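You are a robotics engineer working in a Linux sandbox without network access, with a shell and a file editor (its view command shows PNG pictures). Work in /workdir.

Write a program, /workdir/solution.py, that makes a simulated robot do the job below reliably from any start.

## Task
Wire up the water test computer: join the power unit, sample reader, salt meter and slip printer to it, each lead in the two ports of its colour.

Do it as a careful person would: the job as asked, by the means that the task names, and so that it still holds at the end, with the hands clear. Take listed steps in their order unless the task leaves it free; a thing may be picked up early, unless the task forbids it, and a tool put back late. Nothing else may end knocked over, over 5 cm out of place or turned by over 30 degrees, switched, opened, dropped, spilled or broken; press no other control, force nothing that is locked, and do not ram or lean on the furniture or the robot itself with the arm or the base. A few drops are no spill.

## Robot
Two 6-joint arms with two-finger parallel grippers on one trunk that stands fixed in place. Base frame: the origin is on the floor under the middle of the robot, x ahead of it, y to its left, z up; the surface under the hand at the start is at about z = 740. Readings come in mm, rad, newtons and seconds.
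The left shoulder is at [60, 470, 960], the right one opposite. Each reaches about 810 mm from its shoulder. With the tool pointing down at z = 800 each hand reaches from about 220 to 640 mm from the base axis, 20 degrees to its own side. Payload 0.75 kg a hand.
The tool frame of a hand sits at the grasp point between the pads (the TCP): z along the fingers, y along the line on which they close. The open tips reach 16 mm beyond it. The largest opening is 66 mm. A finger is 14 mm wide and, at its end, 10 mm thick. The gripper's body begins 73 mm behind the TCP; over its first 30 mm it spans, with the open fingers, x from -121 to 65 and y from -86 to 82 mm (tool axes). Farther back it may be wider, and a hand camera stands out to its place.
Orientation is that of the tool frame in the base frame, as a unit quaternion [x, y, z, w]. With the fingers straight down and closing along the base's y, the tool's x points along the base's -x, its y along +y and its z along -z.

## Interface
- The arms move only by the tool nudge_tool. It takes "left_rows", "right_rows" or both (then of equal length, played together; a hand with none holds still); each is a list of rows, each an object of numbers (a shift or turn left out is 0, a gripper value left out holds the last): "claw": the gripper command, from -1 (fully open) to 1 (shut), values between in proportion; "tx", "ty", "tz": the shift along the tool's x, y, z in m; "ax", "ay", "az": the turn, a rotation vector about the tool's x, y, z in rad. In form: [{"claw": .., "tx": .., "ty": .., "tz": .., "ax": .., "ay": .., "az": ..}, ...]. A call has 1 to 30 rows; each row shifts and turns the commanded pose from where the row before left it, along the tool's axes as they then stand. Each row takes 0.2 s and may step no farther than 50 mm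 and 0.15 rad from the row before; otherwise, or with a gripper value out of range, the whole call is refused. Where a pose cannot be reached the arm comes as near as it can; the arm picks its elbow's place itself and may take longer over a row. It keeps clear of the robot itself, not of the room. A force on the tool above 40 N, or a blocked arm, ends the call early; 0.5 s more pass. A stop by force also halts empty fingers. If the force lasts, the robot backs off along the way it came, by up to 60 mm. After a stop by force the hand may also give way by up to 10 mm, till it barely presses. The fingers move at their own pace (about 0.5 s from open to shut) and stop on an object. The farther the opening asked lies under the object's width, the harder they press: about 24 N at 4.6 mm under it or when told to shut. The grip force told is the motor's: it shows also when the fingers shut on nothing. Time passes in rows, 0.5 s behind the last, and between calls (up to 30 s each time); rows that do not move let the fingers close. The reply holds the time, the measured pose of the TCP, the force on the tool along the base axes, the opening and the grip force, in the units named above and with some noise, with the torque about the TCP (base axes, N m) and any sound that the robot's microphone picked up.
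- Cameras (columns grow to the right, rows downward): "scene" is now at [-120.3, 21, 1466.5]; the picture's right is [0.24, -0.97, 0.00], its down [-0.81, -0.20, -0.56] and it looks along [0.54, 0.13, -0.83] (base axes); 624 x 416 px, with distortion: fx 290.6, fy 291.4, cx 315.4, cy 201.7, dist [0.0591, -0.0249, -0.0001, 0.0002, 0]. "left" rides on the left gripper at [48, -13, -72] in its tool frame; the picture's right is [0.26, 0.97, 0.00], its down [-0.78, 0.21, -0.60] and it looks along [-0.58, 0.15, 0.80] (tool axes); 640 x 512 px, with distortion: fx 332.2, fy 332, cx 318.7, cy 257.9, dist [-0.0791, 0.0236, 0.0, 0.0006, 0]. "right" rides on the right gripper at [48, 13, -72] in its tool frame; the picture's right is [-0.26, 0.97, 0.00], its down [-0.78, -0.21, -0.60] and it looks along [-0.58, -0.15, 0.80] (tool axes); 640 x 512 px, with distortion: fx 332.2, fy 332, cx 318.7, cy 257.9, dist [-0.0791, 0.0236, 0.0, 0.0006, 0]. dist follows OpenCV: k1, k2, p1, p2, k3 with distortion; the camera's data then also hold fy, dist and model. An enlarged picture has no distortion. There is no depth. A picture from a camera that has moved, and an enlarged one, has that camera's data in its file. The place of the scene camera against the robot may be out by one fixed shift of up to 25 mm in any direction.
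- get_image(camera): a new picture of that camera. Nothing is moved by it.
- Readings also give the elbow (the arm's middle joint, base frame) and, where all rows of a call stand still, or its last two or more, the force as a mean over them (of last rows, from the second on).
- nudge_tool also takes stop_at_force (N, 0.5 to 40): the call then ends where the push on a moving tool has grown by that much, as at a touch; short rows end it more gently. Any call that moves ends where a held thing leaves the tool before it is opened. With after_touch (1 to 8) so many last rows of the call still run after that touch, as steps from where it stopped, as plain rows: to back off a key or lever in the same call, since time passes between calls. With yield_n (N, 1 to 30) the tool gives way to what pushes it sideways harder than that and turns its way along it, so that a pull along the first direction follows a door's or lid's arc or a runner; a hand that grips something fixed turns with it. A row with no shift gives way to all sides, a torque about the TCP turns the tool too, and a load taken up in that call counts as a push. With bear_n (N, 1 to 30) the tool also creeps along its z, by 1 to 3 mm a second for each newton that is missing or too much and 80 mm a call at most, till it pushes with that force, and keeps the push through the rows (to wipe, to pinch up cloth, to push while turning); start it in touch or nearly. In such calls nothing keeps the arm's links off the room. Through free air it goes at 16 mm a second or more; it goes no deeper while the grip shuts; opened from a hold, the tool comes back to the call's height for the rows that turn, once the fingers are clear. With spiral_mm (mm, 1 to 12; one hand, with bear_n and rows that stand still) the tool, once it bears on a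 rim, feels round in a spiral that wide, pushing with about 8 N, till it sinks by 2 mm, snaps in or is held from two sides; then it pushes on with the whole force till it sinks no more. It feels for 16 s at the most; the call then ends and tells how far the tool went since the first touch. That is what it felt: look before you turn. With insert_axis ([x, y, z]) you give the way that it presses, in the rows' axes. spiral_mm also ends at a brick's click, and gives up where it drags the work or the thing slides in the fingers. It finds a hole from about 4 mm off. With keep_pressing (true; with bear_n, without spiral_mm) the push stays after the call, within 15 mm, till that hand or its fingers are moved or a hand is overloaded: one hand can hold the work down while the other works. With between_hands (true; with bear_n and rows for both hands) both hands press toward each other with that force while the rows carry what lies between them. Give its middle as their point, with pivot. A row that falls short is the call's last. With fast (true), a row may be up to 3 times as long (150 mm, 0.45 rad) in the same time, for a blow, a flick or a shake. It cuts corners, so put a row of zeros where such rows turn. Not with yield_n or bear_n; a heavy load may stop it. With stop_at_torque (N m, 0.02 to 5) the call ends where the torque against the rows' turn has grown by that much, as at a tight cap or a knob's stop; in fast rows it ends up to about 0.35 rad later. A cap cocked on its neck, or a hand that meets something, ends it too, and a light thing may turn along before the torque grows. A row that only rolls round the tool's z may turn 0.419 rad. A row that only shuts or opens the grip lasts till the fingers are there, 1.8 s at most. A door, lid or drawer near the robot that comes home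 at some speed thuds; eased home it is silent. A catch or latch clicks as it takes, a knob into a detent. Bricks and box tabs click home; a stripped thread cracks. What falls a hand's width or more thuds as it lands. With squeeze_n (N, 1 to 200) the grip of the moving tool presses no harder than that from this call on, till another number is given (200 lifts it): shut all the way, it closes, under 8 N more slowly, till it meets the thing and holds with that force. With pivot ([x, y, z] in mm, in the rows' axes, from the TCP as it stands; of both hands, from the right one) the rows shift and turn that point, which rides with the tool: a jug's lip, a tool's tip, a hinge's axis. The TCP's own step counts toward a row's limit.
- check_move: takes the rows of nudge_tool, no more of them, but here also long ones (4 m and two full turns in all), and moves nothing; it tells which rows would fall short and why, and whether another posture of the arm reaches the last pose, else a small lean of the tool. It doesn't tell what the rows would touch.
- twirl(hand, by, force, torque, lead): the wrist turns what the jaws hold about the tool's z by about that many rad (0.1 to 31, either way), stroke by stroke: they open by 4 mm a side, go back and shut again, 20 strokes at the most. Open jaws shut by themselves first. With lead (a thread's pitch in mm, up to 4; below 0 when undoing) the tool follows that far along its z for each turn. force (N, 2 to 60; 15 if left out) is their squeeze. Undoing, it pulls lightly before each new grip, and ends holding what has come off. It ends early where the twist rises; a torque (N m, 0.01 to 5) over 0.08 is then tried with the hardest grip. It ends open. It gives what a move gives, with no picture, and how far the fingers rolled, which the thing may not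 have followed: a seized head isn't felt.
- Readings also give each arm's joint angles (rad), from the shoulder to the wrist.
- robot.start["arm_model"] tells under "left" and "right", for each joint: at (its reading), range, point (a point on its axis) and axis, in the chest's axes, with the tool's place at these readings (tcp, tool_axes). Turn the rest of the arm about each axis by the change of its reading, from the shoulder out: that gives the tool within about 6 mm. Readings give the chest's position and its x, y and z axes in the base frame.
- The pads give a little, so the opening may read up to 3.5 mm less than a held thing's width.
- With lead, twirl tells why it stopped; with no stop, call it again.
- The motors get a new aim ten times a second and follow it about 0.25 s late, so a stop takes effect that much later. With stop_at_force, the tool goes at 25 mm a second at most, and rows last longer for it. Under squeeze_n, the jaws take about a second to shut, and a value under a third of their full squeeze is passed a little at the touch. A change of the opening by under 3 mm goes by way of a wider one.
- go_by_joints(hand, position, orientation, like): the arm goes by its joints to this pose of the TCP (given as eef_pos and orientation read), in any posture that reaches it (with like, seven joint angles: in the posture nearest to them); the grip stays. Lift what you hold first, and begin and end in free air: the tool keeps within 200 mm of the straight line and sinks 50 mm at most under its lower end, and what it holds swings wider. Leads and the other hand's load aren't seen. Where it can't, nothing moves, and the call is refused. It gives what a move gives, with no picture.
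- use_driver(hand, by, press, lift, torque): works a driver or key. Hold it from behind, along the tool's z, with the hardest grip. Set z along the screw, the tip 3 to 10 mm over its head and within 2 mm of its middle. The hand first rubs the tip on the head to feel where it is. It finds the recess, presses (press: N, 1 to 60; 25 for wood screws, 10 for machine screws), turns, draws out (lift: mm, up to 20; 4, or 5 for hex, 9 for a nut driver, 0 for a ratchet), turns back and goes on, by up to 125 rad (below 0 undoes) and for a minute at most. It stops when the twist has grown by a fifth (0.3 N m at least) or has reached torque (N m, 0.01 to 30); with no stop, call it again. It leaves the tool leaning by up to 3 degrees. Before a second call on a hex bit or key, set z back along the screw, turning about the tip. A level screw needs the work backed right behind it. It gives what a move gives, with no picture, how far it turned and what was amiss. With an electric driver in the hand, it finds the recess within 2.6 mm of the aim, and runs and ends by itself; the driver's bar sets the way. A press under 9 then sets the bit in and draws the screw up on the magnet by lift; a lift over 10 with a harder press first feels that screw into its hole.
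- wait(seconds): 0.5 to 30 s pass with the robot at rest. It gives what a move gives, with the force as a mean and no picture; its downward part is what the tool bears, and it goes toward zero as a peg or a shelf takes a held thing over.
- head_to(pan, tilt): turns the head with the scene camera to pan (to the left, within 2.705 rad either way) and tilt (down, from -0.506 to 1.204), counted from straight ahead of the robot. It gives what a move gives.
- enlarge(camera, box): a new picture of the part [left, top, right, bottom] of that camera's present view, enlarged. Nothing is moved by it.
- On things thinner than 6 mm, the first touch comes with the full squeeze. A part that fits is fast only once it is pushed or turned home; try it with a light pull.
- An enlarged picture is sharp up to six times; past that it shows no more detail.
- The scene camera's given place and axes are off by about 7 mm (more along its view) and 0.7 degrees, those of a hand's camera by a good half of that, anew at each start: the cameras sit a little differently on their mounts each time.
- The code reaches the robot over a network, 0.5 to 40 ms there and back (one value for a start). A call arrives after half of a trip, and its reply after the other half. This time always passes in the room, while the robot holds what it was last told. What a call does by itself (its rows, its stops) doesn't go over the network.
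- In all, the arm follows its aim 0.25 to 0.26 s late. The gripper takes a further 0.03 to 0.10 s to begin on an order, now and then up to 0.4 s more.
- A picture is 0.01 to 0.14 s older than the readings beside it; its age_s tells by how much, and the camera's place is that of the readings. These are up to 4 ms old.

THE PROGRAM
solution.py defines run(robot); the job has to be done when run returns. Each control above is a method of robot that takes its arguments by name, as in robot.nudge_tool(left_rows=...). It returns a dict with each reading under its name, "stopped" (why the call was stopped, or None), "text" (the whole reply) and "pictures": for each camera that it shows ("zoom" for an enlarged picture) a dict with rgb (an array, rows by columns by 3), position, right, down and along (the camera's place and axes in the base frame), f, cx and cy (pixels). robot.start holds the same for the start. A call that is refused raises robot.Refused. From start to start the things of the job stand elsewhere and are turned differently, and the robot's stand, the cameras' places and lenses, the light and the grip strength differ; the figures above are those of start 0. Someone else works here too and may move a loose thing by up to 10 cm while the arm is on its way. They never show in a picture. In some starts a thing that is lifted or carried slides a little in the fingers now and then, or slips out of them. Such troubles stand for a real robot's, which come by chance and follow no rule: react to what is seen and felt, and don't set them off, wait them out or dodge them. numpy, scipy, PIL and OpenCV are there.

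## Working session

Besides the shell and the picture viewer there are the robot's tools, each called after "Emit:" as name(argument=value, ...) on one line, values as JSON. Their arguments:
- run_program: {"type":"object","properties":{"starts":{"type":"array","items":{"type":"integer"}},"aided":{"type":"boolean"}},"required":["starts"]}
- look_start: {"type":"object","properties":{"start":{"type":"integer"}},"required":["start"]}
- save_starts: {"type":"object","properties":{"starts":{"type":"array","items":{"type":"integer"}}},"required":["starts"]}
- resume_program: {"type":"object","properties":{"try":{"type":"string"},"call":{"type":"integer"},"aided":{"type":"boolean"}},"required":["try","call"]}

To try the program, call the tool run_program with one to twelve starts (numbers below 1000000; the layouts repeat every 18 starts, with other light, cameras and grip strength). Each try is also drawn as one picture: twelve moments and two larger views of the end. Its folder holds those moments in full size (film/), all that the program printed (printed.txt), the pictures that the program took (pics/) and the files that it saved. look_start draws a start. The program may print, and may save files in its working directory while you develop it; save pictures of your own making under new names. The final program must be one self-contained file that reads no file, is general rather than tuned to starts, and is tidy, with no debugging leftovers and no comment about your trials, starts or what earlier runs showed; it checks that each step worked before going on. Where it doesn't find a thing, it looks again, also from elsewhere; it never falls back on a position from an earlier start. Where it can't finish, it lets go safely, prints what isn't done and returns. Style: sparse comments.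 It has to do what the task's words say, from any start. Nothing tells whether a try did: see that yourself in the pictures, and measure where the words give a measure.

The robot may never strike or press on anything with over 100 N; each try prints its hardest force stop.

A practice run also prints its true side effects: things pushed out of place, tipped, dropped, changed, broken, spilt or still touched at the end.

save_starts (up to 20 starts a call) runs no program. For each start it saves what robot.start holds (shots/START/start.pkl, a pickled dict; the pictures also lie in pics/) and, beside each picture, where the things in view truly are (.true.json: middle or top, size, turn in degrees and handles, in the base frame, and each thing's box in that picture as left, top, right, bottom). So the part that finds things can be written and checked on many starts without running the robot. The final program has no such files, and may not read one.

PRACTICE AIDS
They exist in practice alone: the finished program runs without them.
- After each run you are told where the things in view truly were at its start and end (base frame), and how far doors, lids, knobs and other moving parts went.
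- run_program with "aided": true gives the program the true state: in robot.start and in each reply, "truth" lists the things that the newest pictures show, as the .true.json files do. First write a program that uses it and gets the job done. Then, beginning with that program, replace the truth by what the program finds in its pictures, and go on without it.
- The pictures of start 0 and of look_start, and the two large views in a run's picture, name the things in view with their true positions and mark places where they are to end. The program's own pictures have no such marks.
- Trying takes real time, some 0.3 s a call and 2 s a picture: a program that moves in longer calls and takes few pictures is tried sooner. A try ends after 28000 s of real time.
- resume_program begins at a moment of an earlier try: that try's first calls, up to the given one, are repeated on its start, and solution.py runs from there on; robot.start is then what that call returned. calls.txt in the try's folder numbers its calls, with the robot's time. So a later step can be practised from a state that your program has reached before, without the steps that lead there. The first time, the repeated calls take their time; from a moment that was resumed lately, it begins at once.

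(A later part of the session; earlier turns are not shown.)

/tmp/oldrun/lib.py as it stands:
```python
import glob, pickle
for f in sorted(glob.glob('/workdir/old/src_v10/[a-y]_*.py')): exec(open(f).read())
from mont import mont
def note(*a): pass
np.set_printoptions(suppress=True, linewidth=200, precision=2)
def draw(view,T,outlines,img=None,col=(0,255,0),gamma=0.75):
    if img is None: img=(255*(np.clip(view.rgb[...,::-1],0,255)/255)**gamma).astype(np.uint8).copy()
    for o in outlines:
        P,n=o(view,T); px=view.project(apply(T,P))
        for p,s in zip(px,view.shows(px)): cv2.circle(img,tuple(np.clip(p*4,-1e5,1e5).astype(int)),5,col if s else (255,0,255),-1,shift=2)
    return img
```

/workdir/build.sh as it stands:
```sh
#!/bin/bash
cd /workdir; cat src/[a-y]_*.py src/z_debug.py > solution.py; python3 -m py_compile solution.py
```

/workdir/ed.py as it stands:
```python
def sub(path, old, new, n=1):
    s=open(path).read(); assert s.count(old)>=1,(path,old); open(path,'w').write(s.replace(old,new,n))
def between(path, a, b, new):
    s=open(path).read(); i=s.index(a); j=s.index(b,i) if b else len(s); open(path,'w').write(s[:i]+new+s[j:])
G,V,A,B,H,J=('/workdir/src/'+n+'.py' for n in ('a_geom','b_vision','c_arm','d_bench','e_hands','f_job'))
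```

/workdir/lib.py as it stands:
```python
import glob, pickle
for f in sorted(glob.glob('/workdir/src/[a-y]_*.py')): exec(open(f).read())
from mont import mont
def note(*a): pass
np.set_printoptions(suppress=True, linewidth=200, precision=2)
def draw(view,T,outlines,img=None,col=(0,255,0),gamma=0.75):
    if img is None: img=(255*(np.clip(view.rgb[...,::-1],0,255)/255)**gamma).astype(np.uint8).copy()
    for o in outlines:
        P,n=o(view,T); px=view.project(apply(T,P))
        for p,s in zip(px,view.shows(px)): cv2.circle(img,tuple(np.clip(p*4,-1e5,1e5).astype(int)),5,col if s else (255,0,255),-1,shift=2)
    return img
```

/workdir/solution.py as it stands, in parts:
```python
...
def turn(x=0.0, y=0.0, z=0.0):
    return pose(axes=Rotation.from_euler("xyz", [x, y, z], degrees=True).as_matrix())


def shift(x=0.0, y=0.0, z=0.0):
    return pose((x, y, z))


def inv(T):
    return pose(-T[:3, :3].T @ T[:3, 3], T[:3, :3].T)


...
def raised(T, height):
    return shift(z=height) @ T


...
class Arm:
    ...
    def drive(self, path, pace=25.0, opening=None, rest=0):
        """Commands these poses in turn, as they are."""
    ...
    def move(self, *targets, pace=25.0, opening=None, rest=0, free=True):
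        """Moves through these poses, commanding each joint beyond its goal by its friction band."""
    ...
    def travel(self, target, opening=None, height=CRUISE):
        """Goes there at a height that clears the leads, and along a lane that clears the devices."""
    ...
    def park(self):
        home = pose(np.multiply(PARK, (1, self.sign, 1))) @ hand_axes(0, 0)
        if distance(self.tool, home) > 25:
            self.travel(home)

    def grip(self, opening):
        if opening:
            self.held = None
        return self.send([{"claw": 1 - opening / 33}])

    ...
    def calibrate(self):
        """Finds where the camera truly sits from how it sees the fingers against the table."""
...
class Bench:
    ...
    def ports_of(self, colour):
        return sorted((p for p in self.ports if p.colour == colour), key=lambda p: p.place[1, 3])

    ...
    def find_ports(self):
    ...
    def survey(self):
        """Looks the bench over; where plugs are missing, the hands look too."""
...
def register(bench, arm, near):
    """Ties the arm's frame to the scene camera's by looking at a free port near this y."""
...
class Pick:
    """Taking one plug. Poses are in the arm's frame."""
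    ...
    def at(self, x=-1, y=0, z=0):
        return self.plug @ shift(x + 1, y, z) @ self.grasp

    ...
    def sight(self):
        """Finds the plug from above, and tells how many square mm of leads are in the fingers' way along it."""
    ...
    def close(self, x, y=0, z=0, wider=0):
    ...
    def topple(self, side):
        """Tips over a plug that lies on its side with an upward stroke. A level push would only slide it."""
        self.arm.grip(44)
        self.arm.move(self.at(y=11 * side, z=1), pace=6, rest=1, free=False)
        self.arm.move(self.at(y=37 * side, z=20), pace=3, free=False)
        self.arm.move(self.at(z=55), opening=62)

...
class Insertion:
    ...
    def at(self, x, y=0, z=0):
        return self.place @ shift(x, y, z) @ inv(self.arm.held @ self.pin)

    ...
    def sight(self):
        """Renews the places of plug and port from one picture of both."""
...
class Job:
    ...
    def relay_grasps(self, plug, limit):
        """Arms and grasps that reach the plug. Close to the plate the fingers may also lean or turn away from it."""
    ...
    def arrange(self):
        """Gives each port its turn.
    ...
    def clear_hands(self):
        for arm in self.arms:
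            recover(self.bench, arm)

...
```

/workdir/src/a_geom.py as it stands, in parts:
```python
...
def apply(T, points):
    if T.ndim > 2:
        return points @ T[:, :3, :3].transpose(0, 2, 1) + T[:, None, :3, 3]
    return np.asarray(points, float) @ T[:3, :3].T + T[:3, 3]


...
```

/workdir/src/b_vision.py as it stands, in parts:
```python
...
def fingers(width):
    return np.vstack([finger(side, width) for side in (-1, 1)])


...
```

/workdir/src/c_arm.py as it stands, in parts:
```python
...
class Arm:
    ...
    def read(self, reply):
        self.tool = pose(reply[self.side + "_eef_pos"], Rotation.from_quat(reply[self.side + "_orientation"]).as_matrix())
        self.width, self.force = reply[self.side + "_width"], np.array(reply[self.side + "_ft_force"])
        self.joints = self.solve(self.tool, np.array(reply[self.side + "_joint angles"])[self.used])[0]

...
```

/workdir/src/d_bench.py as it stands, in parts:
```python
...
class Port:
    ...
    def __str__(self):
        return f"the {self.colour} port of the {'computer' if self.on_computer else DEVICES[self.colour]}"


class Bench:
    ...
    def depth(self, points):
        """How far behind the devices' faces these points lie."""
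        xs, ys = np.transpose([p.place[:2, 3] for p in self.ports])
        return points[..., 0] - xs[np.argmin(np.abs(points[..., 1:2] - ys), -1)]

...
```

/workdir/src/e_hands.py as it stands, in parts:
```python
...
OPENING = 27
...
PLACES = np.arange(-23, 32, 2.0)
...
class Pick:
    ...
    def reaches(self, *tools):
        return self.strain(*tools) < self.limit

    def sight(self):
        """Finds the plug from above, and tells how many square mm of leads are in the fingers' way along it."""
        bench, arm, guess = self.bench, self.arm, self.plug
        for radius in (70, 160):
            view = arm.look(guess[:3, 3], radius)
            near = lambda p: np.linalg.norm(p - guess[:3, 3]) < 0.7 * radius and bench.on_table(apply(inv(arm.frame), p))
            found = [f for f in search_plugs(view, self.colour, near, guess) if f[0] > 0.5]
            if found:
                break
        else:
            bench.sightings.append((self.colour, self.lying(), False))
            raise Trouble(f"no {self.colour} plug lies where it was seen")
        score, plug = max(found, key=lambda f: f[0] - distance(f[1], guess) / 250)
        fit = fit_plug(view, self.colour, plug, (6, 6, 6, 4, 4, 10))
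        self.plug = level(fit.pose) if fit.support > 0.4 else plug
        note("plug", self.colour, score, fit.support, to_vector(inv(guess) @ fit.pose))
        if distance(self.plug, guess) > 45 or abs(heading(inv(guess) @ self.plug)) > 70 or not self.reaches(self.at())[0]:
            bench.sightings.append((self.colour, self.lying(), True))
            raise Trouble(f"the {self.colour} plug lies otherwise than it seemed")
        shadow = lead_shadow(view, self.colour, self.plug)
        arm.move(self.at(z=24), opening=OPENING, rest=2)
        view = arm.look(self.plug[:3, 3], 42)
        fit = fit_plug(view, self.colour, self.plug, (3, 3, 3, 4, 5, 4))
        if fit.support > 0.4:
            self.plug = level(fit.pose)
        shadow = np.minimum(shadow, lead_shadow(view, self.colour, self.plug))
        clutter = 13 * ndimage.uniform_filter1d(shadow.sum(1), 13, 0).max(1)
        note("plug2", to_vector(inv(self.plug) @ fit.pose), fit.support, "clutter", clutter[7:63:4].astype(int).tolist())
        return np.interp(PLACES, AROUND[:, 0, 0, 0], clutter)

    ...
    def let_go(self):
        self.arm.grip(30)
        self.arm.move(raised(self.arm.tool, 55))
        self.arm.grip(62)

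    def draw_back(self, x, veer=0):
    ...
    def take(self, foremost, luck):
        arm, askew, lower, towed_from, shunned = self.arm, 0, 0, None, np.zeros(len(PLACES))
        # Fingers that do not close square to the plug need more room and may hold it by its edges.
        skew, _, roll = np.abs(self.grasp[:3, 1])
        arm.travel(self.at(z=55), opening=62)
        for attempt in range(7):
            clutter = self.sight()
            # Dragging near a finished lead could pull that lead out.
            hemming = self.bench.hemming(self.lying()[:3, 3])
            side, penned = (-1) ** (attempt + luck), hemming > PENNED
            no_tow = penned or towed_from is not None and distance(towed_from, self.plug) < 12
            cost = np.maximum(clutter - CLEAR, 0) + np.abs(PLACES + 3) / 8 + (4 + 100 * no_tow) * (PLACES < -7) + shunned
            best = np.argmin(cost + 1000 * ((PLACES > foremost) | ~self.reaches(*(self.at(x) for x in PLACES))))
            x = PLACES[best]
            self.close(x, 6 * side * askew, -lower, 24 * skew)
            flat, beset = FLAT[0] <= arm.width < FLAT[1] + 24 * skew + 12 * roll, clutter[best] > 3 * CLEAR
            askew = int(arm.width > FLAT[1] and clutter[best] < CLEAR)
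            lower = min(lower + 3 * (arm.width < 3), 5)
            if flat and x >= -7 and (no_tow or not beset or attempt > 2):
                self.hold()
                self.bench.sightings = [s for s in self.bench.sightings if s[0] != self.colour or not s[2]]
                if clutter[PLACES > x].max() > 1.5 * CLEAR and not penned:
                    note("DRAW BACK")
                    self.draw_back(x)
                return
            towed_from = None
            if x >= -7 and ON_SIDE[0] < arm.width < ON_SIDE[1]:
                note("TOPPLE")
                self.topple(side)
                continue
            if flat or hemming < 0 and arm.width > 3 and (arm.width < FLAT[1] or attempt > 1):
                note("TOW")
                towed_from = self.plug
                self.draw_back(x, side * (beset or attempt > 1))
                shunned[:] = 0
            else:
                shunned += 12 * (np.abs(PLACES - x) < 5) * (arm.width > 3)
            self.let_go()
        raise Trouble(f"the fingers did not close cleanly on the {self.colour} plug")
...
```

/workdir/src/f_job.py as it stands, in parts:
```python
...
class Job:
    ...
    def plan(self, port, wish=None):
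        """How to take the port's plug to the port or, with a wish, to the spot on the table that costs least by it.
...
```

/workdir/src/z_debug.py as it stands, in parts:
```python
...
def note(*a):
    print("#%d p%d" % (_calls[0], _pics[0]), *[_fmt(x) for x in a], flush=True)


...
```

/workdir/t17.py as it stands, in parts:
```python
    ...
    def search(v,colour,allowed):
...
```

```bash
cd /workdir; for r in 170 165; do grep -E "TEST|trouble|!!| plug " runs/036_start$r/log.txt | grep -v ^Not | cut -c1-120 | awk '/ plug /{printf "%s %s %s | ", $8,$9,$12; next}{print}' | sed 's/port of the//; s/TEST width the//'; done
```

```text
2.6 1.6 0.9] | #45 p4  red  salt meter 16.90
-7.2 -0.3 -2.6] | #55 p6  red  salt meter 17.20
9.9 1.9 2.0] | #65 p8  red  salt meter 17.10
-13.1 -0.7 -5.7] | #75 p10  red  salt meter 16.90
14.1 2.3 3.7] | #85 p12  red  salt meter 17.10
-4.7 -0.3 0.4] | #95 p14  red  salt meter 17.00
8.9 -1.2 -7.4] | #107 p16  blue  sample reader 16.80
14.1 0.2 5.9] | #117 p18  blue  sample reader 16.90
-5.7 0.2 -0.7] | #127 p20  blue  sample reader 17.30
15.8 0.2 2.9] | #137 p22  blue  sample reader 17.20
-9.6 -0.4 -1.4] | #148 p24  blue  sample reader 17.10
7.3 0.3 0.3] | #158 p26  blue  sample reader 16.80
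3.7 2.2 1.4] | #170 p28  yellow  slip printer 16.80
-12.5 0.3 -5.6] | #180 p30  yellow  slip printer 17.40
13.1 1.3 4.7] | #190 p32  yellow  slip printer 16.90
-15.0 -0.9 -5.5] | #200 p34  yellow  slip printer 17.10
14.6 1.5 3.5] | #211 p36  yellow  slip printer 17.20
-5.1 -0.3 -0.7] | #221 p38  yellow  slip printer 17.10
8.0 -2.0 -7.8] | #233 p40  black  power unit 16.80
17.9 0.6 7.6] | #243 p42  black  power unit 17.10
-8.1 0.5 -3.4] | #253 p44  black  power unit 16.80
22.6 1.4 9.4] | #263 p46  black  power unit 17.00
-12.6 0.1 -6.1] | #274 p48  black  power unit 17.20
16.3 0.6 6.0] | #285 p50  black  power unit 17.30
-5.6 -0.4 4.9] | #35 p4  red  salt meter 17.10
-14.2 -1.2 -5.2] | #46 p6  red  salt meter 17.00
5.9 -0.4 1.1] | #56 p8  red  salt meter 17.00
-19.3 0.2 -5.9] | #66 p10  red  salt meter 16.80
10.7 -0.2 4.4] | #76 p12  red  salt meter 17.10
-11.7 -0.3 -2.8] | #86 p14  red  salt meter 17.10
4.8 1.4 0.4] | #98 p16  blue  sample reader 16.70
9.9 0.1 -2.9] | #108 p18  blue  sample reader 17.10
-6.6 1.2 -2.5] | #118 p20  blue  sample reader 17.20
17.0 0.3 4.5] | #128 p22  blue  sample reader 17.00
-10.4 -0.6 -2.7] | #138 p24  blue  sample reader 17.00
4.8 -0.2 -0.3] | #148 p26  blue  sample reader 16.80
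-8.0 -2.2 5.8] | #160 p28  yellow  slip printer 16.60
-12.5 -0.8 -4.9] | #170 p30  yellow  slip printer 16.90
6.2 -1.8 2.3] | #181 p32  yellow  slip printer 16.80
-19.0 -0.2 -6.8] | #191 p34  yellow  slip printer 17.00
11.2 -0.7 4.9] | #201 p36  yellow  slip printer 16.80
-8.4 -0.7 -1.6] | #211 p38  yellow  slip printer 16.90
1.4 -0.9 -0.1] | #223 p40  black  power unit 17.20
16.4 -0.6 6.1] | #233 p42  black  power unit 17.00
-8.2 0.1 -2.8] | #243 p44  black  power unit 17.20
20.3 -0.8 8.7] | #254 p46  black  power unit 16.60
-13.2 -0.2 -5.6] | #264 p48  black  power unit 16.70
12.9 -0.8 4.8] | #274 p50  black  power unit 17.00
```

```bash
cd /workdir; cat > test_hook.py <<'EOF'

def _work(self):
    bench = self.bench
    for arm in self.arms: arm.park()
    for arm in self.arms: arm.calibrate(); arm.park()
    bench.find_ports()
    for arm in self.arms: register(bench, arm, 190 * arm.sign); arm.park()
    bench.survey(); self.arrange()
    n = 0
    for port in [bench.ports_of("red")[0], bench.ports_of("blue")[1], bench.ports_of("yellow")[0]]:
        try:
            _, arm, g, _ = self.relay_grasps(port.plug, 100)[0]
            pick = Pick(bench, arm, port.colour, arm.frame @ port.plug, g)
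            home = pick.plug
            arm.travel(pick.at(z=55), opening=62)
            tries = 0
            for k in range(9):
                pick.sight()
                pick.close(-2)
                note("TEST width", str(port), arm.width)
                n += 1
                if arm.width < 15.5:
                    tries += 1; side = (-1) ** n
                    if tries < 3:
                        note("TEST stroke", side); pick.topple(side)
                    elif tries < 5:
                        note("TEST roll under tip", side)
                        arm.grip(30); arm.move(pick.at(z=24)); arm.grip(0)
                        arm.move(pick.at(y=side, z=9), pace=4, rest=2, free=False)
                        note("TEST on top", (inv(pick.at()) @ arm.tool)[:3, 3], arm.force)
                        arm.move(pick.at(y=20 * side, z=9), pace=3, free=False)
                        arm.move(pick.at(y=20 * side, z=30), pick.at(z=55)); arm.grip(62)
                    else:
                        note("TEST small drop")
                        arm.move(pick.plug @ shift(z=25) @ turn(x=-arm.sign * 45) @ g)
                        arm.grip(40); arm.move(pick.at(z=55)); arm.grip(62)
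                else:
                    tries = 0
                    roll, h = ((90, 88), (100, 110), (80, 75))[k % 3]
                    arm.move(home @ shift(z=60) @ g, *(home @ shift(z=h) @ turn(x=-arm.sign * roll * s) @ g for s in (0.3, 0.6, 1)))
                    arm.grip(24)
                    arm.drive([arm.tool @ shift(z=-45)], pace=45)
                    pick.plug = home
                    arm.move(home @ shift(z=h + 20) @ g, pick.at(z=55), opening=62)
            arm.park()
        except self.faults as t: print("test trouble", t); self.clear_hands()
Job.work = _work
Pick.reaches = lambda self, *tools: np.ones(len(tools), bool)
EOF
cat src/[a-y]_*.py src/z_debug.py test_hook.py > solution.py; python3 -m py_compile solution.py
```

```text
(no output)
```

Emit:
run_program(starts=[170,165])

```text
start 170: the program ran to its end; ended at 154 s after 100 calls; force stops 0; side effects: none; picture: runs/037_start170/film.png
truly, at the start (base frame, mm): blue lead middle [206.0, 247.0, 743.0]; blue plug middle [334.0, 309.0, 747.0], turned -97.0 degrees; blue plug middle [316.0, 156.0, 747.0], turned -97.0 degrees; black lead middle [285.0, 191.0, 743.0]; black plug middle [428.0, 194.0, 747.0], turned -121.0 degrees; black plug middle [348.0, 62.0, 747.0], turned -121.0 degrees; yellow lead middle [244.0, -139.0, 743.0]; yellow plug middle [341.0, -31.0, 747.0], turned -74.0 degrees; yellow plug middle [382.0, -180.0, 747.0], turned -74.0 degrees; red lead middle [171.0, -227.0, 741.0]; red plug middle [289.0, -142.0, 748.0], turned -87.0 degrees; red plug middle [297.0, -296.0, 747.0], turned -87.0 degrees; salt meter middle [529.0, -227.0, 780.0], turned -88.0 degrees; sample reader middle [555.0, 238.0, 791.0], turned -90.0 degrees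; test computer middle [548.0, -1.0, 877.0], turned -88.0 degrees; slip printer middle [549.0, -381.0, 805.0], turned -84.0 degrees
truly, at the end (base frame, mm): blue lead middle [204.0, 235.0, 743.0]; blue plug middle [314.0, 236.0, 747.0], turned -129.0 degrees; blue plug middle [316.0, 156.0, 747.0], turned -97.0 degrees; black lead middle [285.0, 191.0, 743.0]; black plug middle [428.0, 194.0, 747.0], turned -121.0 degrees; black plug middle [348.0, 62.0, 747.0], turned -121.0 degrees; yellow lead middle [247.0, -134.0, 743.0]; yellow plug middle [341.0, -31.0, 747.0], turned -75.0 degrees; yellow plug middle [357.0, -121.0, 747.0], turned -37.0 degrees; red lead middle [159.0, -215.0, 738.0]; red plug middle [288.0, -143.0, 748.0], turned -86.0 degrees; red plug middle [270.0, -247.0, 748.0], turned -67.0 degrees; reagent tablet box middle [300.0, 690.0, 748.0], turned 7.0 degrees; power unit middle [541.0, 415.0, 783.0], turned -69.0 degrees; slip printer middle [549.0, -381.0, 805.0], turned -84.0 degrees; salt meter middle [529.0, -227.0, 780.0], turned -88.0 degrees
test trouble the red plug lies otherwise than it seemed
test trouble the blue plug lies otherwise than it seemed
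test trouble the yellow plug lies otherwise than it seemed
Not done: no plug is surely home in the black port of the power unit, the black port of the computer, the blue port of the sample reader, the blue port of the computer, the red port of the salt meter, the red port of the computer, the yellow port of the slip printer, the yellow port of the computer.

start 165: the program ran to its end; ended at 454 s after 274 calls; force stops 0; side effects: none; picture: runs/037_start165/film.png
truly, at the start (base frame, mm): blue lead middle [266.0, 227.0, 743.0]; blue plug middle [381.0, 331.0, 747.0], turned -68.0 degrees; blue plug middle [385.0, 180.0, 747.0], turned -74.0 degrees; black lead middle [346.0, 78.0, 743.0]; black plug middle [473.0, 142.0, 747.0], turned -95.0 degrees; black plug middle [457.0, -11.0, 747.0], turned -96.0 degrees; yellow lead middle [287.0, -94.0, 743.0]; yellow plug middle [378.0, 18.0, 748.0], turned -71.0 degrees; yellow plug middle [427.0, -128.0, 747.0], turned -71.0 degrees; red lead middle [316.0, -420.0, 743.0]; red plug middle [398.0, -300.0, 747.0], turned -67.0 degrees; red plug middle [459.0, -442.0, 747.0], turned -67.0 degrees; test computer middle [581.0, -49.0, 877.0], turned -92.0 degrees; sample reader middle [592.0, 191.0, 791.0], turned -90.0 degrees; power unit middle [604.0, 331.0, 783.0], turned -87.0 degrees
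truly, at the end (base frame, mm): blue lead middle [250.0, 251.0, 742.0]; blue plug middle [350.0, 363.0, 747.0], turned -72.0 degrees; blue plug middle [385.0, 181.0, 747.0], turned -85.0 degrees; black lead middle [346.0, 78.0, 743.0]; black plug middle [473.0, 142.0, 747.0], turned -95.0 degrees; black plug middle [457.0, -11.0, 747.0], turned -96.0 degrees; yellow lead middle [295.0, -96.0, 743.0]; yellow plug middle [378.0, 18.0, 747.0], turned -70.0 degrees; yellow plug middle [438.0, -112.0, 747.0], turned -65.0 degrees; red lead middle [318.0, -417.0, 743.0]; red plug middle [398.0, -300.0, 747.0], turned -67.0 degrees; red plug middle [419.0, -378.0, 747.0], turned -28.0 degrees; reagent tablet box middle [350.0, 640.0, 748.0], turned 7.0 degrees; slip printer middle [599.0, -426.0, 805.0], turned -92.0 degrees; white mailer right inner wall middle [369.0, 757.0, 741.0], turned to 0.0 degrees (shut 90.0, open 0.0); white mailer right wall top middle [369.0, 789.0, 741.0], turned to 0.0 degrees (shut 90.0, open 0.0)
truly, parts that move: white mailer right inner wall turns from 90 (shut) to 0 (open) degrees: 0 at the start, 0 to 0 on the way, 0 at the end; white mailer right wall top turns from 90 (shut) to 0 (open) degrees: 0 at the start, 0 to 0 on the way, 0 at the end
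test trouble no red plug lies where it was seen
test trouble the blue plug lies otherwise than it seemed
Not done: no plug is surely home in the black port of the power unit, the black port of the computer, the blue port of the sample reader, the blue port of the computer, the red port of the computer, the red port of the salt meter, the yellow port of the slip printer, the yellow port of the computer.
```

```bash
cd /workdir; for r in 170 165; do grep -E "TEST|trouble|!!| plug " runs/037_start$r/log.txt | grep -v ^Not | cut -c1-120 | awk '/ plug (red|blue|yellow) /{printf "%s %s %s | ", $7,$8,$12; next}{print}' | sed 's/port of the//; s/TEST width the//'; done
```

```text
[-0.5 2.4 0.2] | #45 p4  red  salt meter 17.10
#47 p4 !! ['heard: thud']
[-25.0 52.5 20.2] | test trouble the red plug lies otherwise than it seemed
[1.6 9.9 -7.6] | #62 p8  blue  sample reader 16.90
[-20.4 -63.9 -39.7] | test trouble the blue plug lies otherwise than it seemed
[0.4 3.9 0.8] | #78 p12  yellow  slip printer 17.00
#80 p12 !! ['heard: thud']
[-3.1 14.1 7.6] | #89 p14  yellow  slip printer 16.90
#91 p14 !! ['heard: thud']
[-8.7 66.0 38.6] | test trouble the yellow plug lies otherwise than it seemed
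[-3.7 -6.8 5.5] | #40 p4  red  salt meter 16.90
#42 p4 !! ['heard: thud']
[-8.1 33.8 28.6] | #50 p6  red  salt meter 16.70
#52 p6 !! ['heard: thud']
[-7.0 37.5 28.8] | #60 p8  red  salt meter 16.80
#62 p8 !! ['heard: thud']
[2.6 14.2 15.0] | #70 p10  red  salt meter 16.90
#72 p10 !! ['heard: thud']
[-3.1 21.2 19.3] | #80 p12  red  salt meter 16.80
#82 p12 !! ['heard: thud']
[5.4 26.0 19.4] | #91 p14  red  salt meter 17.20
#93 p14 !! ['heard: thud']
[3.0 1.5 9.7] | #101 p16  red  salt meter 16.90
#103 p16 !! ['heard: thud']
[0.1 -0.7 9.3] | #111 p18  red  salt meter 17.10
#113 p18 !! ['heard: thud']
test trouble no red plug lies where it was seen
[-3.7 4.3 0.5] | #127 p22  blue  sample reader 17.10
#129 p22 !! ['heard: thud']
[-17.1 -33.4 -33.9] | #138 p24  blue  sample reader 17.00
#140 p24 !! ['heard: thud']
[-14.4 -1.8 -20.0] | #148 p26  blue  sample reader 17.10
#150 p26 !! ['heard: thud']
[-12.6 -14.9 -23.6] | #158 p28  blue  sample reader 17.20
#160 p28 !! ['heard: thud']
[-8.2 -18.5 -24.9] | #168 p30  blue  sample reader 17.10
[-19.9 46.2 -3.9] | test trouble the blue plug lies otherwise than it seemed
[-4.9 -8.4 6.7] | #183 p33  yellow  slip printer 16.90
#185 p33 !! ['heard: thud']
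[11.1 14.1 18.9] | #193 p35  yellow  slip printer 16.80
#195 p35 !! ['heard: thud']
[14.8 20.4 22.3] | #204 p37  yellow  slip printer 17.30
#206 p37 !! ['heard: thud']
[1.8 1.5 13.5] | #215 p39  yellow  slip printer 17.20
#217 p39 !! ['heard: thud']
[8.2 14.3 18.3] | #226 p41  yellow  slip printer 16.80
#228 p41 !! ['heard: thud']
[12.9 19.0 22.2] | #236 p43  yellow  slip printer 16.80
#238 p43 !! ['heard: thud']
[6.9 6.1 12.9] | #246 p45  yellow  slip printer 17.00
[0.2 43.7 34.0] | #257 p47  yellow  slip printer 16.80
#259 p47 !! ['heard: thud']
[18.7 20.6 21.6] | #267 p49  yellow  slip printer 16.80
#269 p49 !! ['heard: thud']
```

```bash
cd /workdir; cat > test_hook.py <<'EOF'

def _roll(pick, side, y0, z, way):
    arm = pick.arm
    arm.grip(30); arm.move(pick.at(z=24)); arm.grip(0)
    arm.move(pick.at(y=y0 * side, z=z), pace=4, rest=2, free=False)
    note("TEST top", y0, (inv(pick.plug) @ arm.tool @ shift(z=16))[:3, 3], arm.force)
    arm.move(pick.at(y=(y0 + way) * side, z=z), pace=3, free=False)
    arm.move(pick.at(y=(y0 + way) * side, z=30), pick.at(z=55)); arm.grip(62)

def _drop(pick, roll, h):
    arm = pick.arm
    note("TEST drop", roll, h)
    arm.move(pick.at(z=h), *(pick.plug @ shift(z=h) @ turn(x=-arm.sign * roll * s) @ pick.grasp for s in (0.5, 1)))
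    arm.grip(30); arm.move(raised(arm.tool, 25), pick.at(z=60)); arm.grip(62)

def _work(self):
    bench = self.bench
    for arm in self.arms: arm.park()
    for arm in self.arms: arm.calibrate(); arm.park()
    bench.find_ports()
    for arm in self.arms: register(bench, arm, 190 * arm.sign); arm.park()
    bench.survey(); self.arrange()
    n = 0; mode = bench.ports[0].place[1, 3] > 360
    for port in [bench.ports_of("red")[0], bench.ports_of("blue")[1], bench.ports_of("yellow")[0]]:
        try:
            _, arm, g, _ = self.relay_grasps(port.plug, 100)[0]
            pick = Pick(bench, arm, port.colour, arm.frame @ port.plug, g)
            arm.travel(pick.at(z=55), opening=62)
            tries = 0
            for k in range(7):
                for again in range(2):
                    try: pick.sight(); break
                    except Trouble: arm.move(pick.at(z=55))
                pick.close(-2)
                note("TEST width", str(port), arm.width)
                n += 1; side = (-1) ** n
                if arm.width < 15.5:
                    tries += 1
                    if tries < 2: note("TEST stroke", side); pick.topple(side)
                    elif tries < 4: _roll(pick, side, 1, 8, 20)
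                    else: _drop(pick, 42, 28)
                else:
                    tries = 0
                    if mode: _roll(pick, side, (0, 3, -2)[k % 3], 5, (19, 15, 22)[k % 3])
                    else: _drop(pick, *((45, 28), (60, 45), (35, 20), (70, 58))[k % 4])
            arm.park()
        except self.faults as t: print("test trouble", t); self.clear_hands()
Job.work = _work
Pick.reaches = lambda self, *tools: np.ones(len(tools), bool)
EOF
cat src/[a-y]_*.py src/z_debug.py test_hook.py > solution.py; python3 -m py_compile solution.py
```

```text
(no output)
```

Emit:
run_program(starts=[170,165])

```text
start 170: the program ran to its end; ended at 280 s after 220 calls; force stops 2, the hardest at 40 N; side effects: none; picture: runs/038_start170/film.png
truly, at the start (base frame, mm): blue lead middle [206.0, 247.0, 743.0]; blue plug middle [334.0, 309.0, 747.0], turned -97.0 degrees; blue plug middle [316.0, 156.0, 747.0], turned -97.0 degrees; black lead middle [285.0, 191.0, 743.0]; black plug middle [428.0, 194.0, 747.0], turned -121.0 degrees; black plug middle [348.0, 62.0, 747.0], turned -121.0 degrees; yellow lead middle [244.0, -139.0, 743.0]; yellow plug middle [341.0, -31.0, 747.0], turned -74.0 degrees; yellow plug middle [382.0, -180.0, 747.0], turned -74.0 degrees; red lead middle [171.0, -227.0, 741.0]; red plug middle [289.0, -142.0, 748.0], turned -87.0 degrees; red plug middle [297.0, -296.0, 747.0], turned -87.0 degrees; salt meter middle [529.0, -227.0, 780.0], turned -88.0 degrees; sample reader middle [555.0, 238.0, 791.0], turned -90.0 degrees; test computer middle [548.0, -1.0, 877.0], turned -88.0 degrees; slip printer middle [549.0, -381.0, 805.0], turned -84.0 degrees
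truly, at the end (base frame, mm): blue lead middle [207.0, 247.0, 743.0]; blue plug middle [335.0, 308.0, 747.0], turned -100.0 degrees; blue plug middle [316.0, 156.0, 747.0], turned -97.0 degrees; black lead middle [285.0, 191.0, 743.0]; black plug middle [428.0, 194.0, 747.0], turned -121.0 degrees; black plug middle [348.0, 62.0, 747.0], turned -121.0 degrees; yellow lead middle [247.0, -132.0, 743.0]; yellow plug middle [341.0, -31.0, 747.0], turned -74.0 degrees; yellow plug middle [386.0, -152.0, 747.0], turned -72.0 degrees; red lead middle [173.0, -223.0, 741.0]; red plug middle [289.0, -142.0, 747.0], turned -87.0 degrees; red plug middle [302.0, -275.0, 747.0], turned -81.0 degrees; reagent tablet box middle [300.0, 690.0, 748.0], turned 7.0 degrees; power unit middle [541.0, 415.0, 783.0], turned -69.0 degrees; slip printer middle [549.0, -381.0, 805.0], turned -84.0 degrees; salt meter middle [529.0, -227.0, 780.0], turned -88.0 degrees
truly, parts that move: white mailer right inner wall turns from 90 (shut) to 0 (open) degrees: 0 at the start, 0 to 0 on the way, 0 at the end
test trouble the right arm was stopped: stopped in row 6 (right hand): the force on the tool passed its limit at 40 N (the readings are from after the stop); the commanded pose is now the measured one
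test trouble the left arm was stopped: stopped in row 7 (left hand): the force on the tool passed its limit at 40 N (the readings are from after the stop); the commanded pose is now the measured one
Not done: no plug is surely home in the black port of the power unit, the black port of the computer, the blue port of the sample reader, the blue port of the computer, the red port of the salt meter, the red port of the computer, the yellow port of the slip printer, the yellow port of the computer.

start 165: the program ran to its end; ended at 369 s after 252 calls; force stops 0; side effects: none; picture: runs/038_start165/film.png
truly, at the start (base frame, mm): blue lead middle [266.0, 227.0, 743.0]; blue plug middle [381.0, 331.0, 747.0], turned -68.0 degrees; blue plug middle [385.0, 180.0, 747.0], turned -74.0 degrees; black lead middle [346.0, 78.0, 743.0]; black plug middle [473.0, 142.0, 747.0], turned -95.0 degrees; black plug middle [457.0, -11.0, 747.0], turned -96.0 degrees; yellow lead middle [287.0, -94.0, 743.0]; yellow plug middle [378.0, 18.0, 748.0], turned -71.0 degrees; yellow plug middle [427.0, -128.0, 747.0], turned -71.0 degrees; red lead middle [316.0, -420.0, 743.0]; red plug middle [398.0, -300.0, 747.0], turned -67.0 degrees; red plug middle [459.0, -442.0, 747.0], turned -67.0 degrees; test computer middle [581.0, -49.0, 877.0], turned -92.0 degrees; sample reader middle [592.0, 191.0, 791.0], turned -90.0 degrees; power unit middle [604.0, 331.0, 783.0], turned -87.0 degrees
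truly, at the end (base frame, mm): blue lead middle [252.0, 249.0, 742.0]; blue plug middle [351.0, 369.0, 747.0], turned -70.0 degrees; blue plug middle [385.0, 181.0, 747.0], turned -81.0 degrees; black lead middle [346.0, 78.0, 743.0]; black plug middle [473.0, 142.0, 747.0], turned -95.0 degrees; black plug middle [457.0, -11.0, 747.0], turned -96.0 degrees; yellow lead middle [300.0, -96.0, 743.0]; yellow plug middle [378.0, 18.0, 747.0], turned -71.0 degrees; yellow plug middle [444.0, -109.0, 747.0], turned -63.0 degrees; red lead middle [332.0, -418.0, 743.0]; red plug middle [398.0, -300.0, 747.0], turned -67.0 degrees; red plug middle [478.0, -412.0, 747.0], turned -55.0 degrees; reagent tablet box middle [350.0, 640.0, 748.0], turned 7.0 degrees; slip printer middle [599.0, -426.0, 805.0], turned -92.0 degrees; white mailer right inner wall middle [369.0, 757.0, 741.0], turned to 0.0 degrees (shut 90.0, open 0.0); white mailer right wall top middle [369.0, 789.0, 741.0], turned to 0.0 degrees (shut 90.0, open 0.0)
truly, parts that move: white mailer right inner wall turns from 90 (shut) to 0 (open) degrees: 0 at the start, 0 to 0 on the way, 0 at the end; white mailer right wall top turns from 90 (shut) to 0 (open) degrees: 0 at the start, 0 to 0 on the way, 0 at the end
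Not done: no plug is surely home in the black port of the power unit, the black port of the computer, the blue port of the sample reader, the blue port of the computer, the red port of the salt meter, the red port of the computer, the yellow port of the slip printer, the yellow port of the computer.
```

```bash
cd /workdir; for r in 170 165; do grep -E "TEST|trouble|!!| plug " runs/038_start$r/log.txt | grep -v ^Not | cut -c1-120 | sed -E 's/^#[0-9]+ //; s/ port of the [a-z]+ [a-z]+//; s/TEST //' | awk '/ plug (red|blue|yellow) /{printf "%s %s %s | ", $6,$7,$11; next}/width/{print; next}{printf "%s ; ", $0}'; done
```

```text
[-0.1 2.4 0.1] | p4 width the red 16.90
p4 top 0 [1.4 2.4 7.4] [-6.7 -0.9 18.5] ; [1.0 -10.6 -1.9] | p6 width the red 16.70
p6 top 3 [0.5 3.6 7.3] [-8.5 -8.0 19.5] ; [-1.1 17.2 2.1] | p8 width the red 16.90
p8 top -2 [-0.5 3.0 7.4] [-10.6 -7.4 22.5] ; [1.1 -11.4 -1.1] | p10 width the red 17.40
p10 top 0 [1.5 0.8 7.4] [-9.4 -0.9 27.2] ; [-0.5 17.9 2.3] | p12 width the red 16.90
p12 top 3 [0.7 -0.4 7.3] [-7.6 -4.4 19.9] ; [-1.2 -7.4 0.8] | p14 width the red 17.10
p14 top -2 [0.3 -0.8 7.3] [-8.2 -3.6 27.6] ; p14 !! ['stopped in row 6 (right hand): the force on the tool passed its limit at 40 N (the readings are from after ; test trouble the right arm was stopped: stopped in row 6 (right hand): the force on the tool passed its limit at 40 N (t ; [1.3 10.0 -7.7] | p16 width the blue 17.40
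p16 top 0 [0.2 -2.3 8.3] [-6.8 4.6 21.1] ; p16 !! ['stopped in row 7 (left hand): the force on the tool passed its limit at 40 N (the readings are from after  ; test trouble the left arm was stopped: stopped in row 7 (left hand): the force on the tool passed its limit at 40 N (the ; [1.9 3.6 0.7] | p18 width the yellow 17.10
p18 top 0 [1.2 1.3 8.0] [-6.5 -3.7 13.0] ; [2.3 15.8 1.7] | p20 width the yellow 17.10
p20 top 3 [2.0 -1.5 7.8] [-0.6 1.2 12.0] ; [1.9 -10.4 -0.3] | p22 width the yellow 17.20
p22 top -2 [-0.9 -2.4 8.4] [-2.8 0.0 12.3] ; [1.4 19.3 1.5] | p24 width the yellow 16.70
p24 top 0 [2.8 2.5 7.8] [-7.7 -8.7 10.4] ; [2.4 -10.2 -0.4] | p26 width the yellow 17.00
p26 top 3 [-0.1 5.8 8.1] [-10.3 -10.7 13.8] ; [0.3 13.4 0.3] | p28 width the yellow 16.80
p28 top -2 [1.3 4.2 7.9] [-7.3 -8.4 8.3] ; [-0.5 -14.2 -2.3] | p30 width the yellow 17.10
p30 top 0 [-1.3 0.6 8.0] [0.6 0.6 12.6] ; [-2.3 -6.0 5.3] | p4 width the red 16.90
p4 drop 45 28 ; [3.8 -0.8 0.9] | p6 width the red 16.80
p6 drop 60 45 ; [6.8 10.9 7.3] | p8 width the red 16.80
p8 drop 35 20 ; [4.7 -1.5 0.0] | p10 width the red 17.10
p10 drop 70 58 ; [5.6 -12.4 -3.3] | p12 width the red 16.70
p12 drop 45 28 ; [1.5 2.6 3.8] | p14 width the red 16.60
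p14 drop 60 45 ; [1.6 5.5 3.4] | p16 width the red 16.90
p16 drop 35 20 ; [-4.0 5.4 0.5] | p18 width the blue 16.90
p18 drop 45 28 ; [-5.1 6.9 -6.5] | p20 width the blue 17.00
p20 drop 60 45 ; [-5.4 3.0 -5.2] | p22 width the blue 16.90
p22 drop 35 20 ; [-1.8 12.6 5.9] | p24 width the blue 16.80
p24 drop 70 58 ; [-6.4 7.0 -1.8] | p26 width the blue 16.90
p26 drop 45 28 ; [0.1 4.6 -0.3] | p28 width the blue 16.80
p28 drop 60 45 ; [-5.9 6.5 -0.9] | p30 width the blue 17.10
p30 drop 35 20 ; [-3.0 -8.5 6.1] | p32 width the yellow 17.10
p32 drop 45 28 ; [1.6 -2.4 1.4] | p34 width the yellow 17.10
p34 drop 60 45 ; [9.6 1.9 3.4] | p36 width the yellow 16.90
p36 drop 35 20 ; [2.9 -6.3 -2.7] | p38 width the yellow 16.80
p38 drop 70 58 ; [4.2 6.4 6.4] | p40 width the yellow 16.70
p40 drop 45 28 ; [4.7 -5.2 -1.8] | p42 width the yellow 17.10
p42 drop 60 45 ; [2.1 -0.6 1.2] | p44 width the yellow 16.70
p44 drop 35 20 ; 
```

```bash
cd /workdir; cat > /tmp/e.py <<'EOF'
from ed import *
between(H, "    def topple(self, side):", "    def take(self", '''    def topple(self, side):
        """Lets a plug that lies on its side slip from a leaning hand just above the table, so that it falls flat."""
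        stands = [self.plug @ shift(z=28) @ turn(x=roll * side) @ self.grasp for roll in (40, -40, 20, -20)]
        self.arm.move(self.at(z=28), *[stand for stand in stands if self.reaches(stand)[0]][:1])
        self.arm.grip(34)
        self.arm.move(raised(self.arm.tool, 25), self.at(z=55), opening=62)

''')
EOF
python3 /tmp/e.py; python3 - <<'EOF'
import glob, re, numpy as np
tot=0
for f in sorted(glob.glob("runs/02[6-9]_*/log.txt")+glob.glob("runs/03[0-4]_*/log.txt")):
    L=open(f).read().splitlines(); out=[]; cl=None
    for i,l in enumerate(L):
        if " plan " in l: plan=l
        m=re.search(r"clutter \((.*)\)",l)
        if m: cl=np.array(eval(m.group(1)))
        m=re.search(r" grip (-?[\d.]+) (\S+) ([\d.]+)",l)
        if m and cl is not None and "." in m.group(1):
            x=float(m.group(1)); c=np.interp(x,np.arange(7,63,4)-30,cl); tot+=1
            nxt=L[i+1].split(" ",2)[-1] if i+1<len(L) else ""
            if c>12: out.append("%s %s%s x%d c%d w%s %s"%(l.split()[0],plan.split()[4],"*" if "wish" in plan else "",x,c,m.group(3),nxt if nxt in("TOW","DRAW BACK") else ""))
        if "CAME OUT" in l or "hung" in l: out.append(l.split()[0]+" OUT "+l.split()[5])
    if out: print(f[5:-8], "; ".join(out[:8]))
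print(tot)
EOF
```

```text
026_start97 #94 red x-23 c24 w16.90 TOW; #105 red x-23 c76 w16.90 TOW; #115 red x-23 c70 w16.70 TOW; #125 red x-23 c84 w16.60 TOW; #135 red x-19 c101 w16.80 TOW; #145 red x-15 c101 w17.00 TOW; #155 red x-15 c105 w17.00 TOW; #175 red x-15 c91 w16.80 TOW
027_start108 #181 blue x-7 c33 w16.60 TOW; #191 blue x-7 c15 w16.90 DRAW BACK
027_start110 #150 red x1 c13 w17.30 ; #329 yellow x-23 c13 w12.80 TOW; #340 yellow x1 c35 w17.30 TOW; #350 yellow x1 c51 w17.10 TOW; #360 yellow x-13 c32 w17.00 TOW; #370 yellow x-11 c33 w17.00 TOW; #380 yellow x1 c36 w17.10 DRAW BACK
028_start115 #262 black x-23 c41 w17.00 TOW; #272 black x-23 c26 w16.70 TOW; #283 black x-21 c51 w16.80 TOW; #293 black x-23 c33 w16.90 TOW; #304 black x-7 c59 w17.20 DRAW BACK
029_start109 #151 blue x-7 c14 w16.90 DRAW BACK
029_start30 #242 blue* x5 c30 w17.20 TOW
029_start41 #230 yellow x-3 c13 w16.80 
029_start68 #235 black x-19 c18 w17.10 TOW; #245 black x-17 c16 w16.90 TOW; #255 black x-15 c17 w16.60 TOW; #295 black x-11 c14 w16.80 TOW; #305 black x-7 c17 w16.80 DRAW BACK; #339 yellow x-5 c34 w16.90 DRAW BACK
030_start117 #114 blue x-7 c14 w16.90 DRAW BACK; #175 black x1 c18 w17.00 DRAW BACK
030_start141 #561 OUT black
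031_start133 #576 black x5 c71 w0.00 ; #603 black x1 c124 w17.10 TOW; #613 black x-1 c185 w17.20 DRAW BACK; #1141 red x-5 c23 w16.90 
031_start159 #178 black* x5 c13 w16.90 
032_start133 #268 black x1 c54 w17.40 DRAW BACK
033_start163 #140 blue x-7 c13 w16.80 DRAW BACK
033_start171 #98 blue* x-5 c17 w17.00 DRAW BACK; #116 blue x-5 c15 w17.00 DRAW BACK; #156 yellow* x1 c14 w17.00 DRAW BACK; #241 yellow x3 c16 w17.20 DRAW BACK; #279 yellow x-5 c16 w17.10 DRAW BACK
034_start165 #343 blue x1 c17 w17.10 
034_start170 #176 red* x-23 c31 w13.10 TOW; #281 blue* x5 c29 w17.50 DRAW BACK; #291 OUT black; #962 black x-7 c33 w13.90 ; #973 black x-7 c33 w14.00 ; #984 black x-7 c47 w14.10 ; #995 black x-7 c38 w14.10 ; #1006 black x-7 c59 w14.20 
034_start172 #315 blue x1 c14 w17.10 
034_start175 #210 yellow x-1 c13 w16.80 DRAW BACK; #248 yellow x-7 c17 w16.90 DRAW BACK; #388 blue x1 c21 w17.20 DRAW BACK; #426 red x-5 c20 w17.00 DRAW BACK
692
```

```bash
cd /workdir; cat > /tmp/e.py <<'EOF'
from ed import *
sub(H, '''    def sight(self):
        """Finds the plug from above''', '''    def nearness(self, tool, opening):
        """By how many mm the fingers come closer to the devices than is safe."""
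        return max(self.bench.depth(apply(inv(self.arm.frame) @ tool, fingers(opening))).max() + 12, 0)

    def overhead(self):
        return shift(-self.nearness(self.at(z=55), 62)) @ self.at(z=55)

    def sight(self):
        """Finds the plug from above''')
sub(H, '''        arm.move(self.at(z=24), opening=OPENING, rest=2)
''', '''        stand = self.at(z=24)
        arm.move(shift(-self.nearness(stand, OPENING)) @ stand, opening=OPENING, rest=2)
''')
sub(H, '''        self.arm.move(raised(self.arm.tool, 55))
        self.arm.grip(62)
''', '''        self.arm.move(raised(self.arm.tool, 25), self.overhead())
        self.arm.grip(62)
''')
sub(H, '''        self.arm.grip(34)
        self.arm.move(raised(self.arm.tool, 25), self.at(z=55), opening=62)

''', '''
''')
sub(H, '''                self.topple(side)
                continue
            if flat or''', '''                self.topple(side)
            elif flat or''')
sub(H, "arm.travel(self.at(z=55), opening=62)", "arm.travel(self.overhead(), opening=62)")
sub(H, '''            best = np.argmin(cost + 1000''', '''            cost += [(self.nearness(self.at(x), OPENING) / 2) ** 2 for x in PLACES]
            best = np.argmin(cost + 1000''')
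EOF
python3 /tmp/e.py; sed -n '/def overhead/,/^def lay_down/p' src/e_hands.py | tail -75; ./build.sh
```

```text
            if miss[2] < 8:
                break
        if np.any(np.abs(miss) > (2.2, 2.2, 1.3)):
            arm.move(raised(target, miss[2] * (miss[2] > 4)), rest=2)
        if arm.grip(0):
            arm.grip(opening)
            arm.move(self.at(x, y, 3))
            arm.grip(0)
        note("grip", x, y, arm.width)

    def hold(self):
        """The pads have centred the plug and squared it up."""
        off = to_vector(self.grasp @ inv(self.arm.tool) @ self.plug)
        self.arm.held = inv(self.grasp) @ from_vector(off * [1, 0, 1, 0, 1, 0])
        self.arm.taken = self.lying(), self.colour

    def let_go(self):
        self.arm.grip(30)
        self.arm.move(raised(self.arm.tool, 25), self.overhead())
        self.arm.grip(62)

    def draw_back(self, x, veer=0):
        """Slides the gripped plug out from under what lies on it."""
        ends = [self.plug @ shift(-45 * share, 30 * veer * share) @ turn(z=-25 * veer * share) for share in (1, 0.7, 0.4)]
        tool = shift(x + 1, 0, 2) @ self.grasp
        self.plug = next((end for end in ends if self.reaches(end @ tool)[0]), self.plug)
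        self.arm.move(self.plug @ tool, pace=10, free=False)

    def topple(self, side):
        """Lets a plug that lies on its side slip from a leaning hand just above the table, so that it falls flat."""
        stands = [self.plug @ shift(z=28) @ turn(x=roll * side) @ self.grasp for roll in (40, -40, 20, -20)]
        self.arm.move(self.at(z=28), *[stand for stand in stands if self.reaches(stand)[0]][:1])

    def take(self, foremost, luck):
        arm, askew, lower, towed_from, shunned = self.arm, 0, 0, None, np.zeros(len(PLACES))
        # Fingers that do not close square to the plug need more room and may hold it by its edges.
        skew, _, roll = np.abs(self.grasp[:3, 1])
        arm.travel(self.overhead(), opening=62)
        for attempt in range(7):
            clutter = self.sight()
            # Dragging near a finished lead could pull that lead out.
            hemming = self.bench.hemming(self.lying()[:3, 3])
            side, penned = (-1) ** (attempt + luck), hemming > PENNED
            no_tow = penned or towed_from is not None and distance(towed_from, self.plug) < 12
            cost = np.maximum(clutter - CLEAR, 0) + np.abs(PLACES + 3) / 8 + (4 + 100 * no_tow) * (PLACES < -7) + shunned
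            cost += [(self.nearness(self.at(x), OPENING) / 2) ** 2 for x in PLACES]
            best = np.argmin(cost + 1000 * ((PLACES > foremost) | ~self.reaches(*(self.at(x) for x in PLACES))))
            x = PLACES[best]
            self.close(x, 6 * side * askew, -lower, 24 * skew)
            flat, beset = FLAT[0] <= arm.width < FLAT[1] + 24 * skew + 12 * roll, clutter[best] > 3 * CLEAR
            askew = int(arm.width > FLAT[1] and clutter[best] < CLEAR)
            lower = min(lower + 3 * (arm.width < 3), 5)
            if flat and x >= -7 and (no_tow or not beset or attempt > 2):
                self.hold()
                self.bench.sightings = [s for s in self.bench.sightings if s[0] != self.colour or not s[2]]
                if clutter[PLACES > x].max() > 1.5 * CLEAR and not penned:
                    note("DRAW BACK")
                    self.draw_back(x)
                return
            towed_from = None
            if x >= -7 and ON_SIDE[0] < arm.width < ON_SIDE[1]:
                note("TOPPLE")
                self.topple(side)
            elif flat or hemming < 0 and arm.width > 3 and (arm.width < FLAT[1] or attempt > 1):
                note("TOW")
                towed_from = self.plug
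                self.draw_back(x, side * (beset or attempt > 1))
                shunned[:] = 0
            else:
                shunned += 12 * (np.abs(PLACES - x) < 5) * (arm.width > 3)
            self.let_go()
        raise Trouble(f"the fingers did not close cleanly on the {self.colour} plug")


def lay_down(arm, spot, height=CRUISE):
```

```bash
cd /workdir; timeout 200 python3 t25.py 9 2>&1 | tail -4 | cut -c1-200
```

```text
 9 redLw(211,-207,0°r14) redR bluRw(208,170,18°l14) bluL yelLw(135,44,0°l14) blaR blaL yelLr(213,-27,0°l14) yelL yelR bluR redLr(220,-99,0°r14) redL
```

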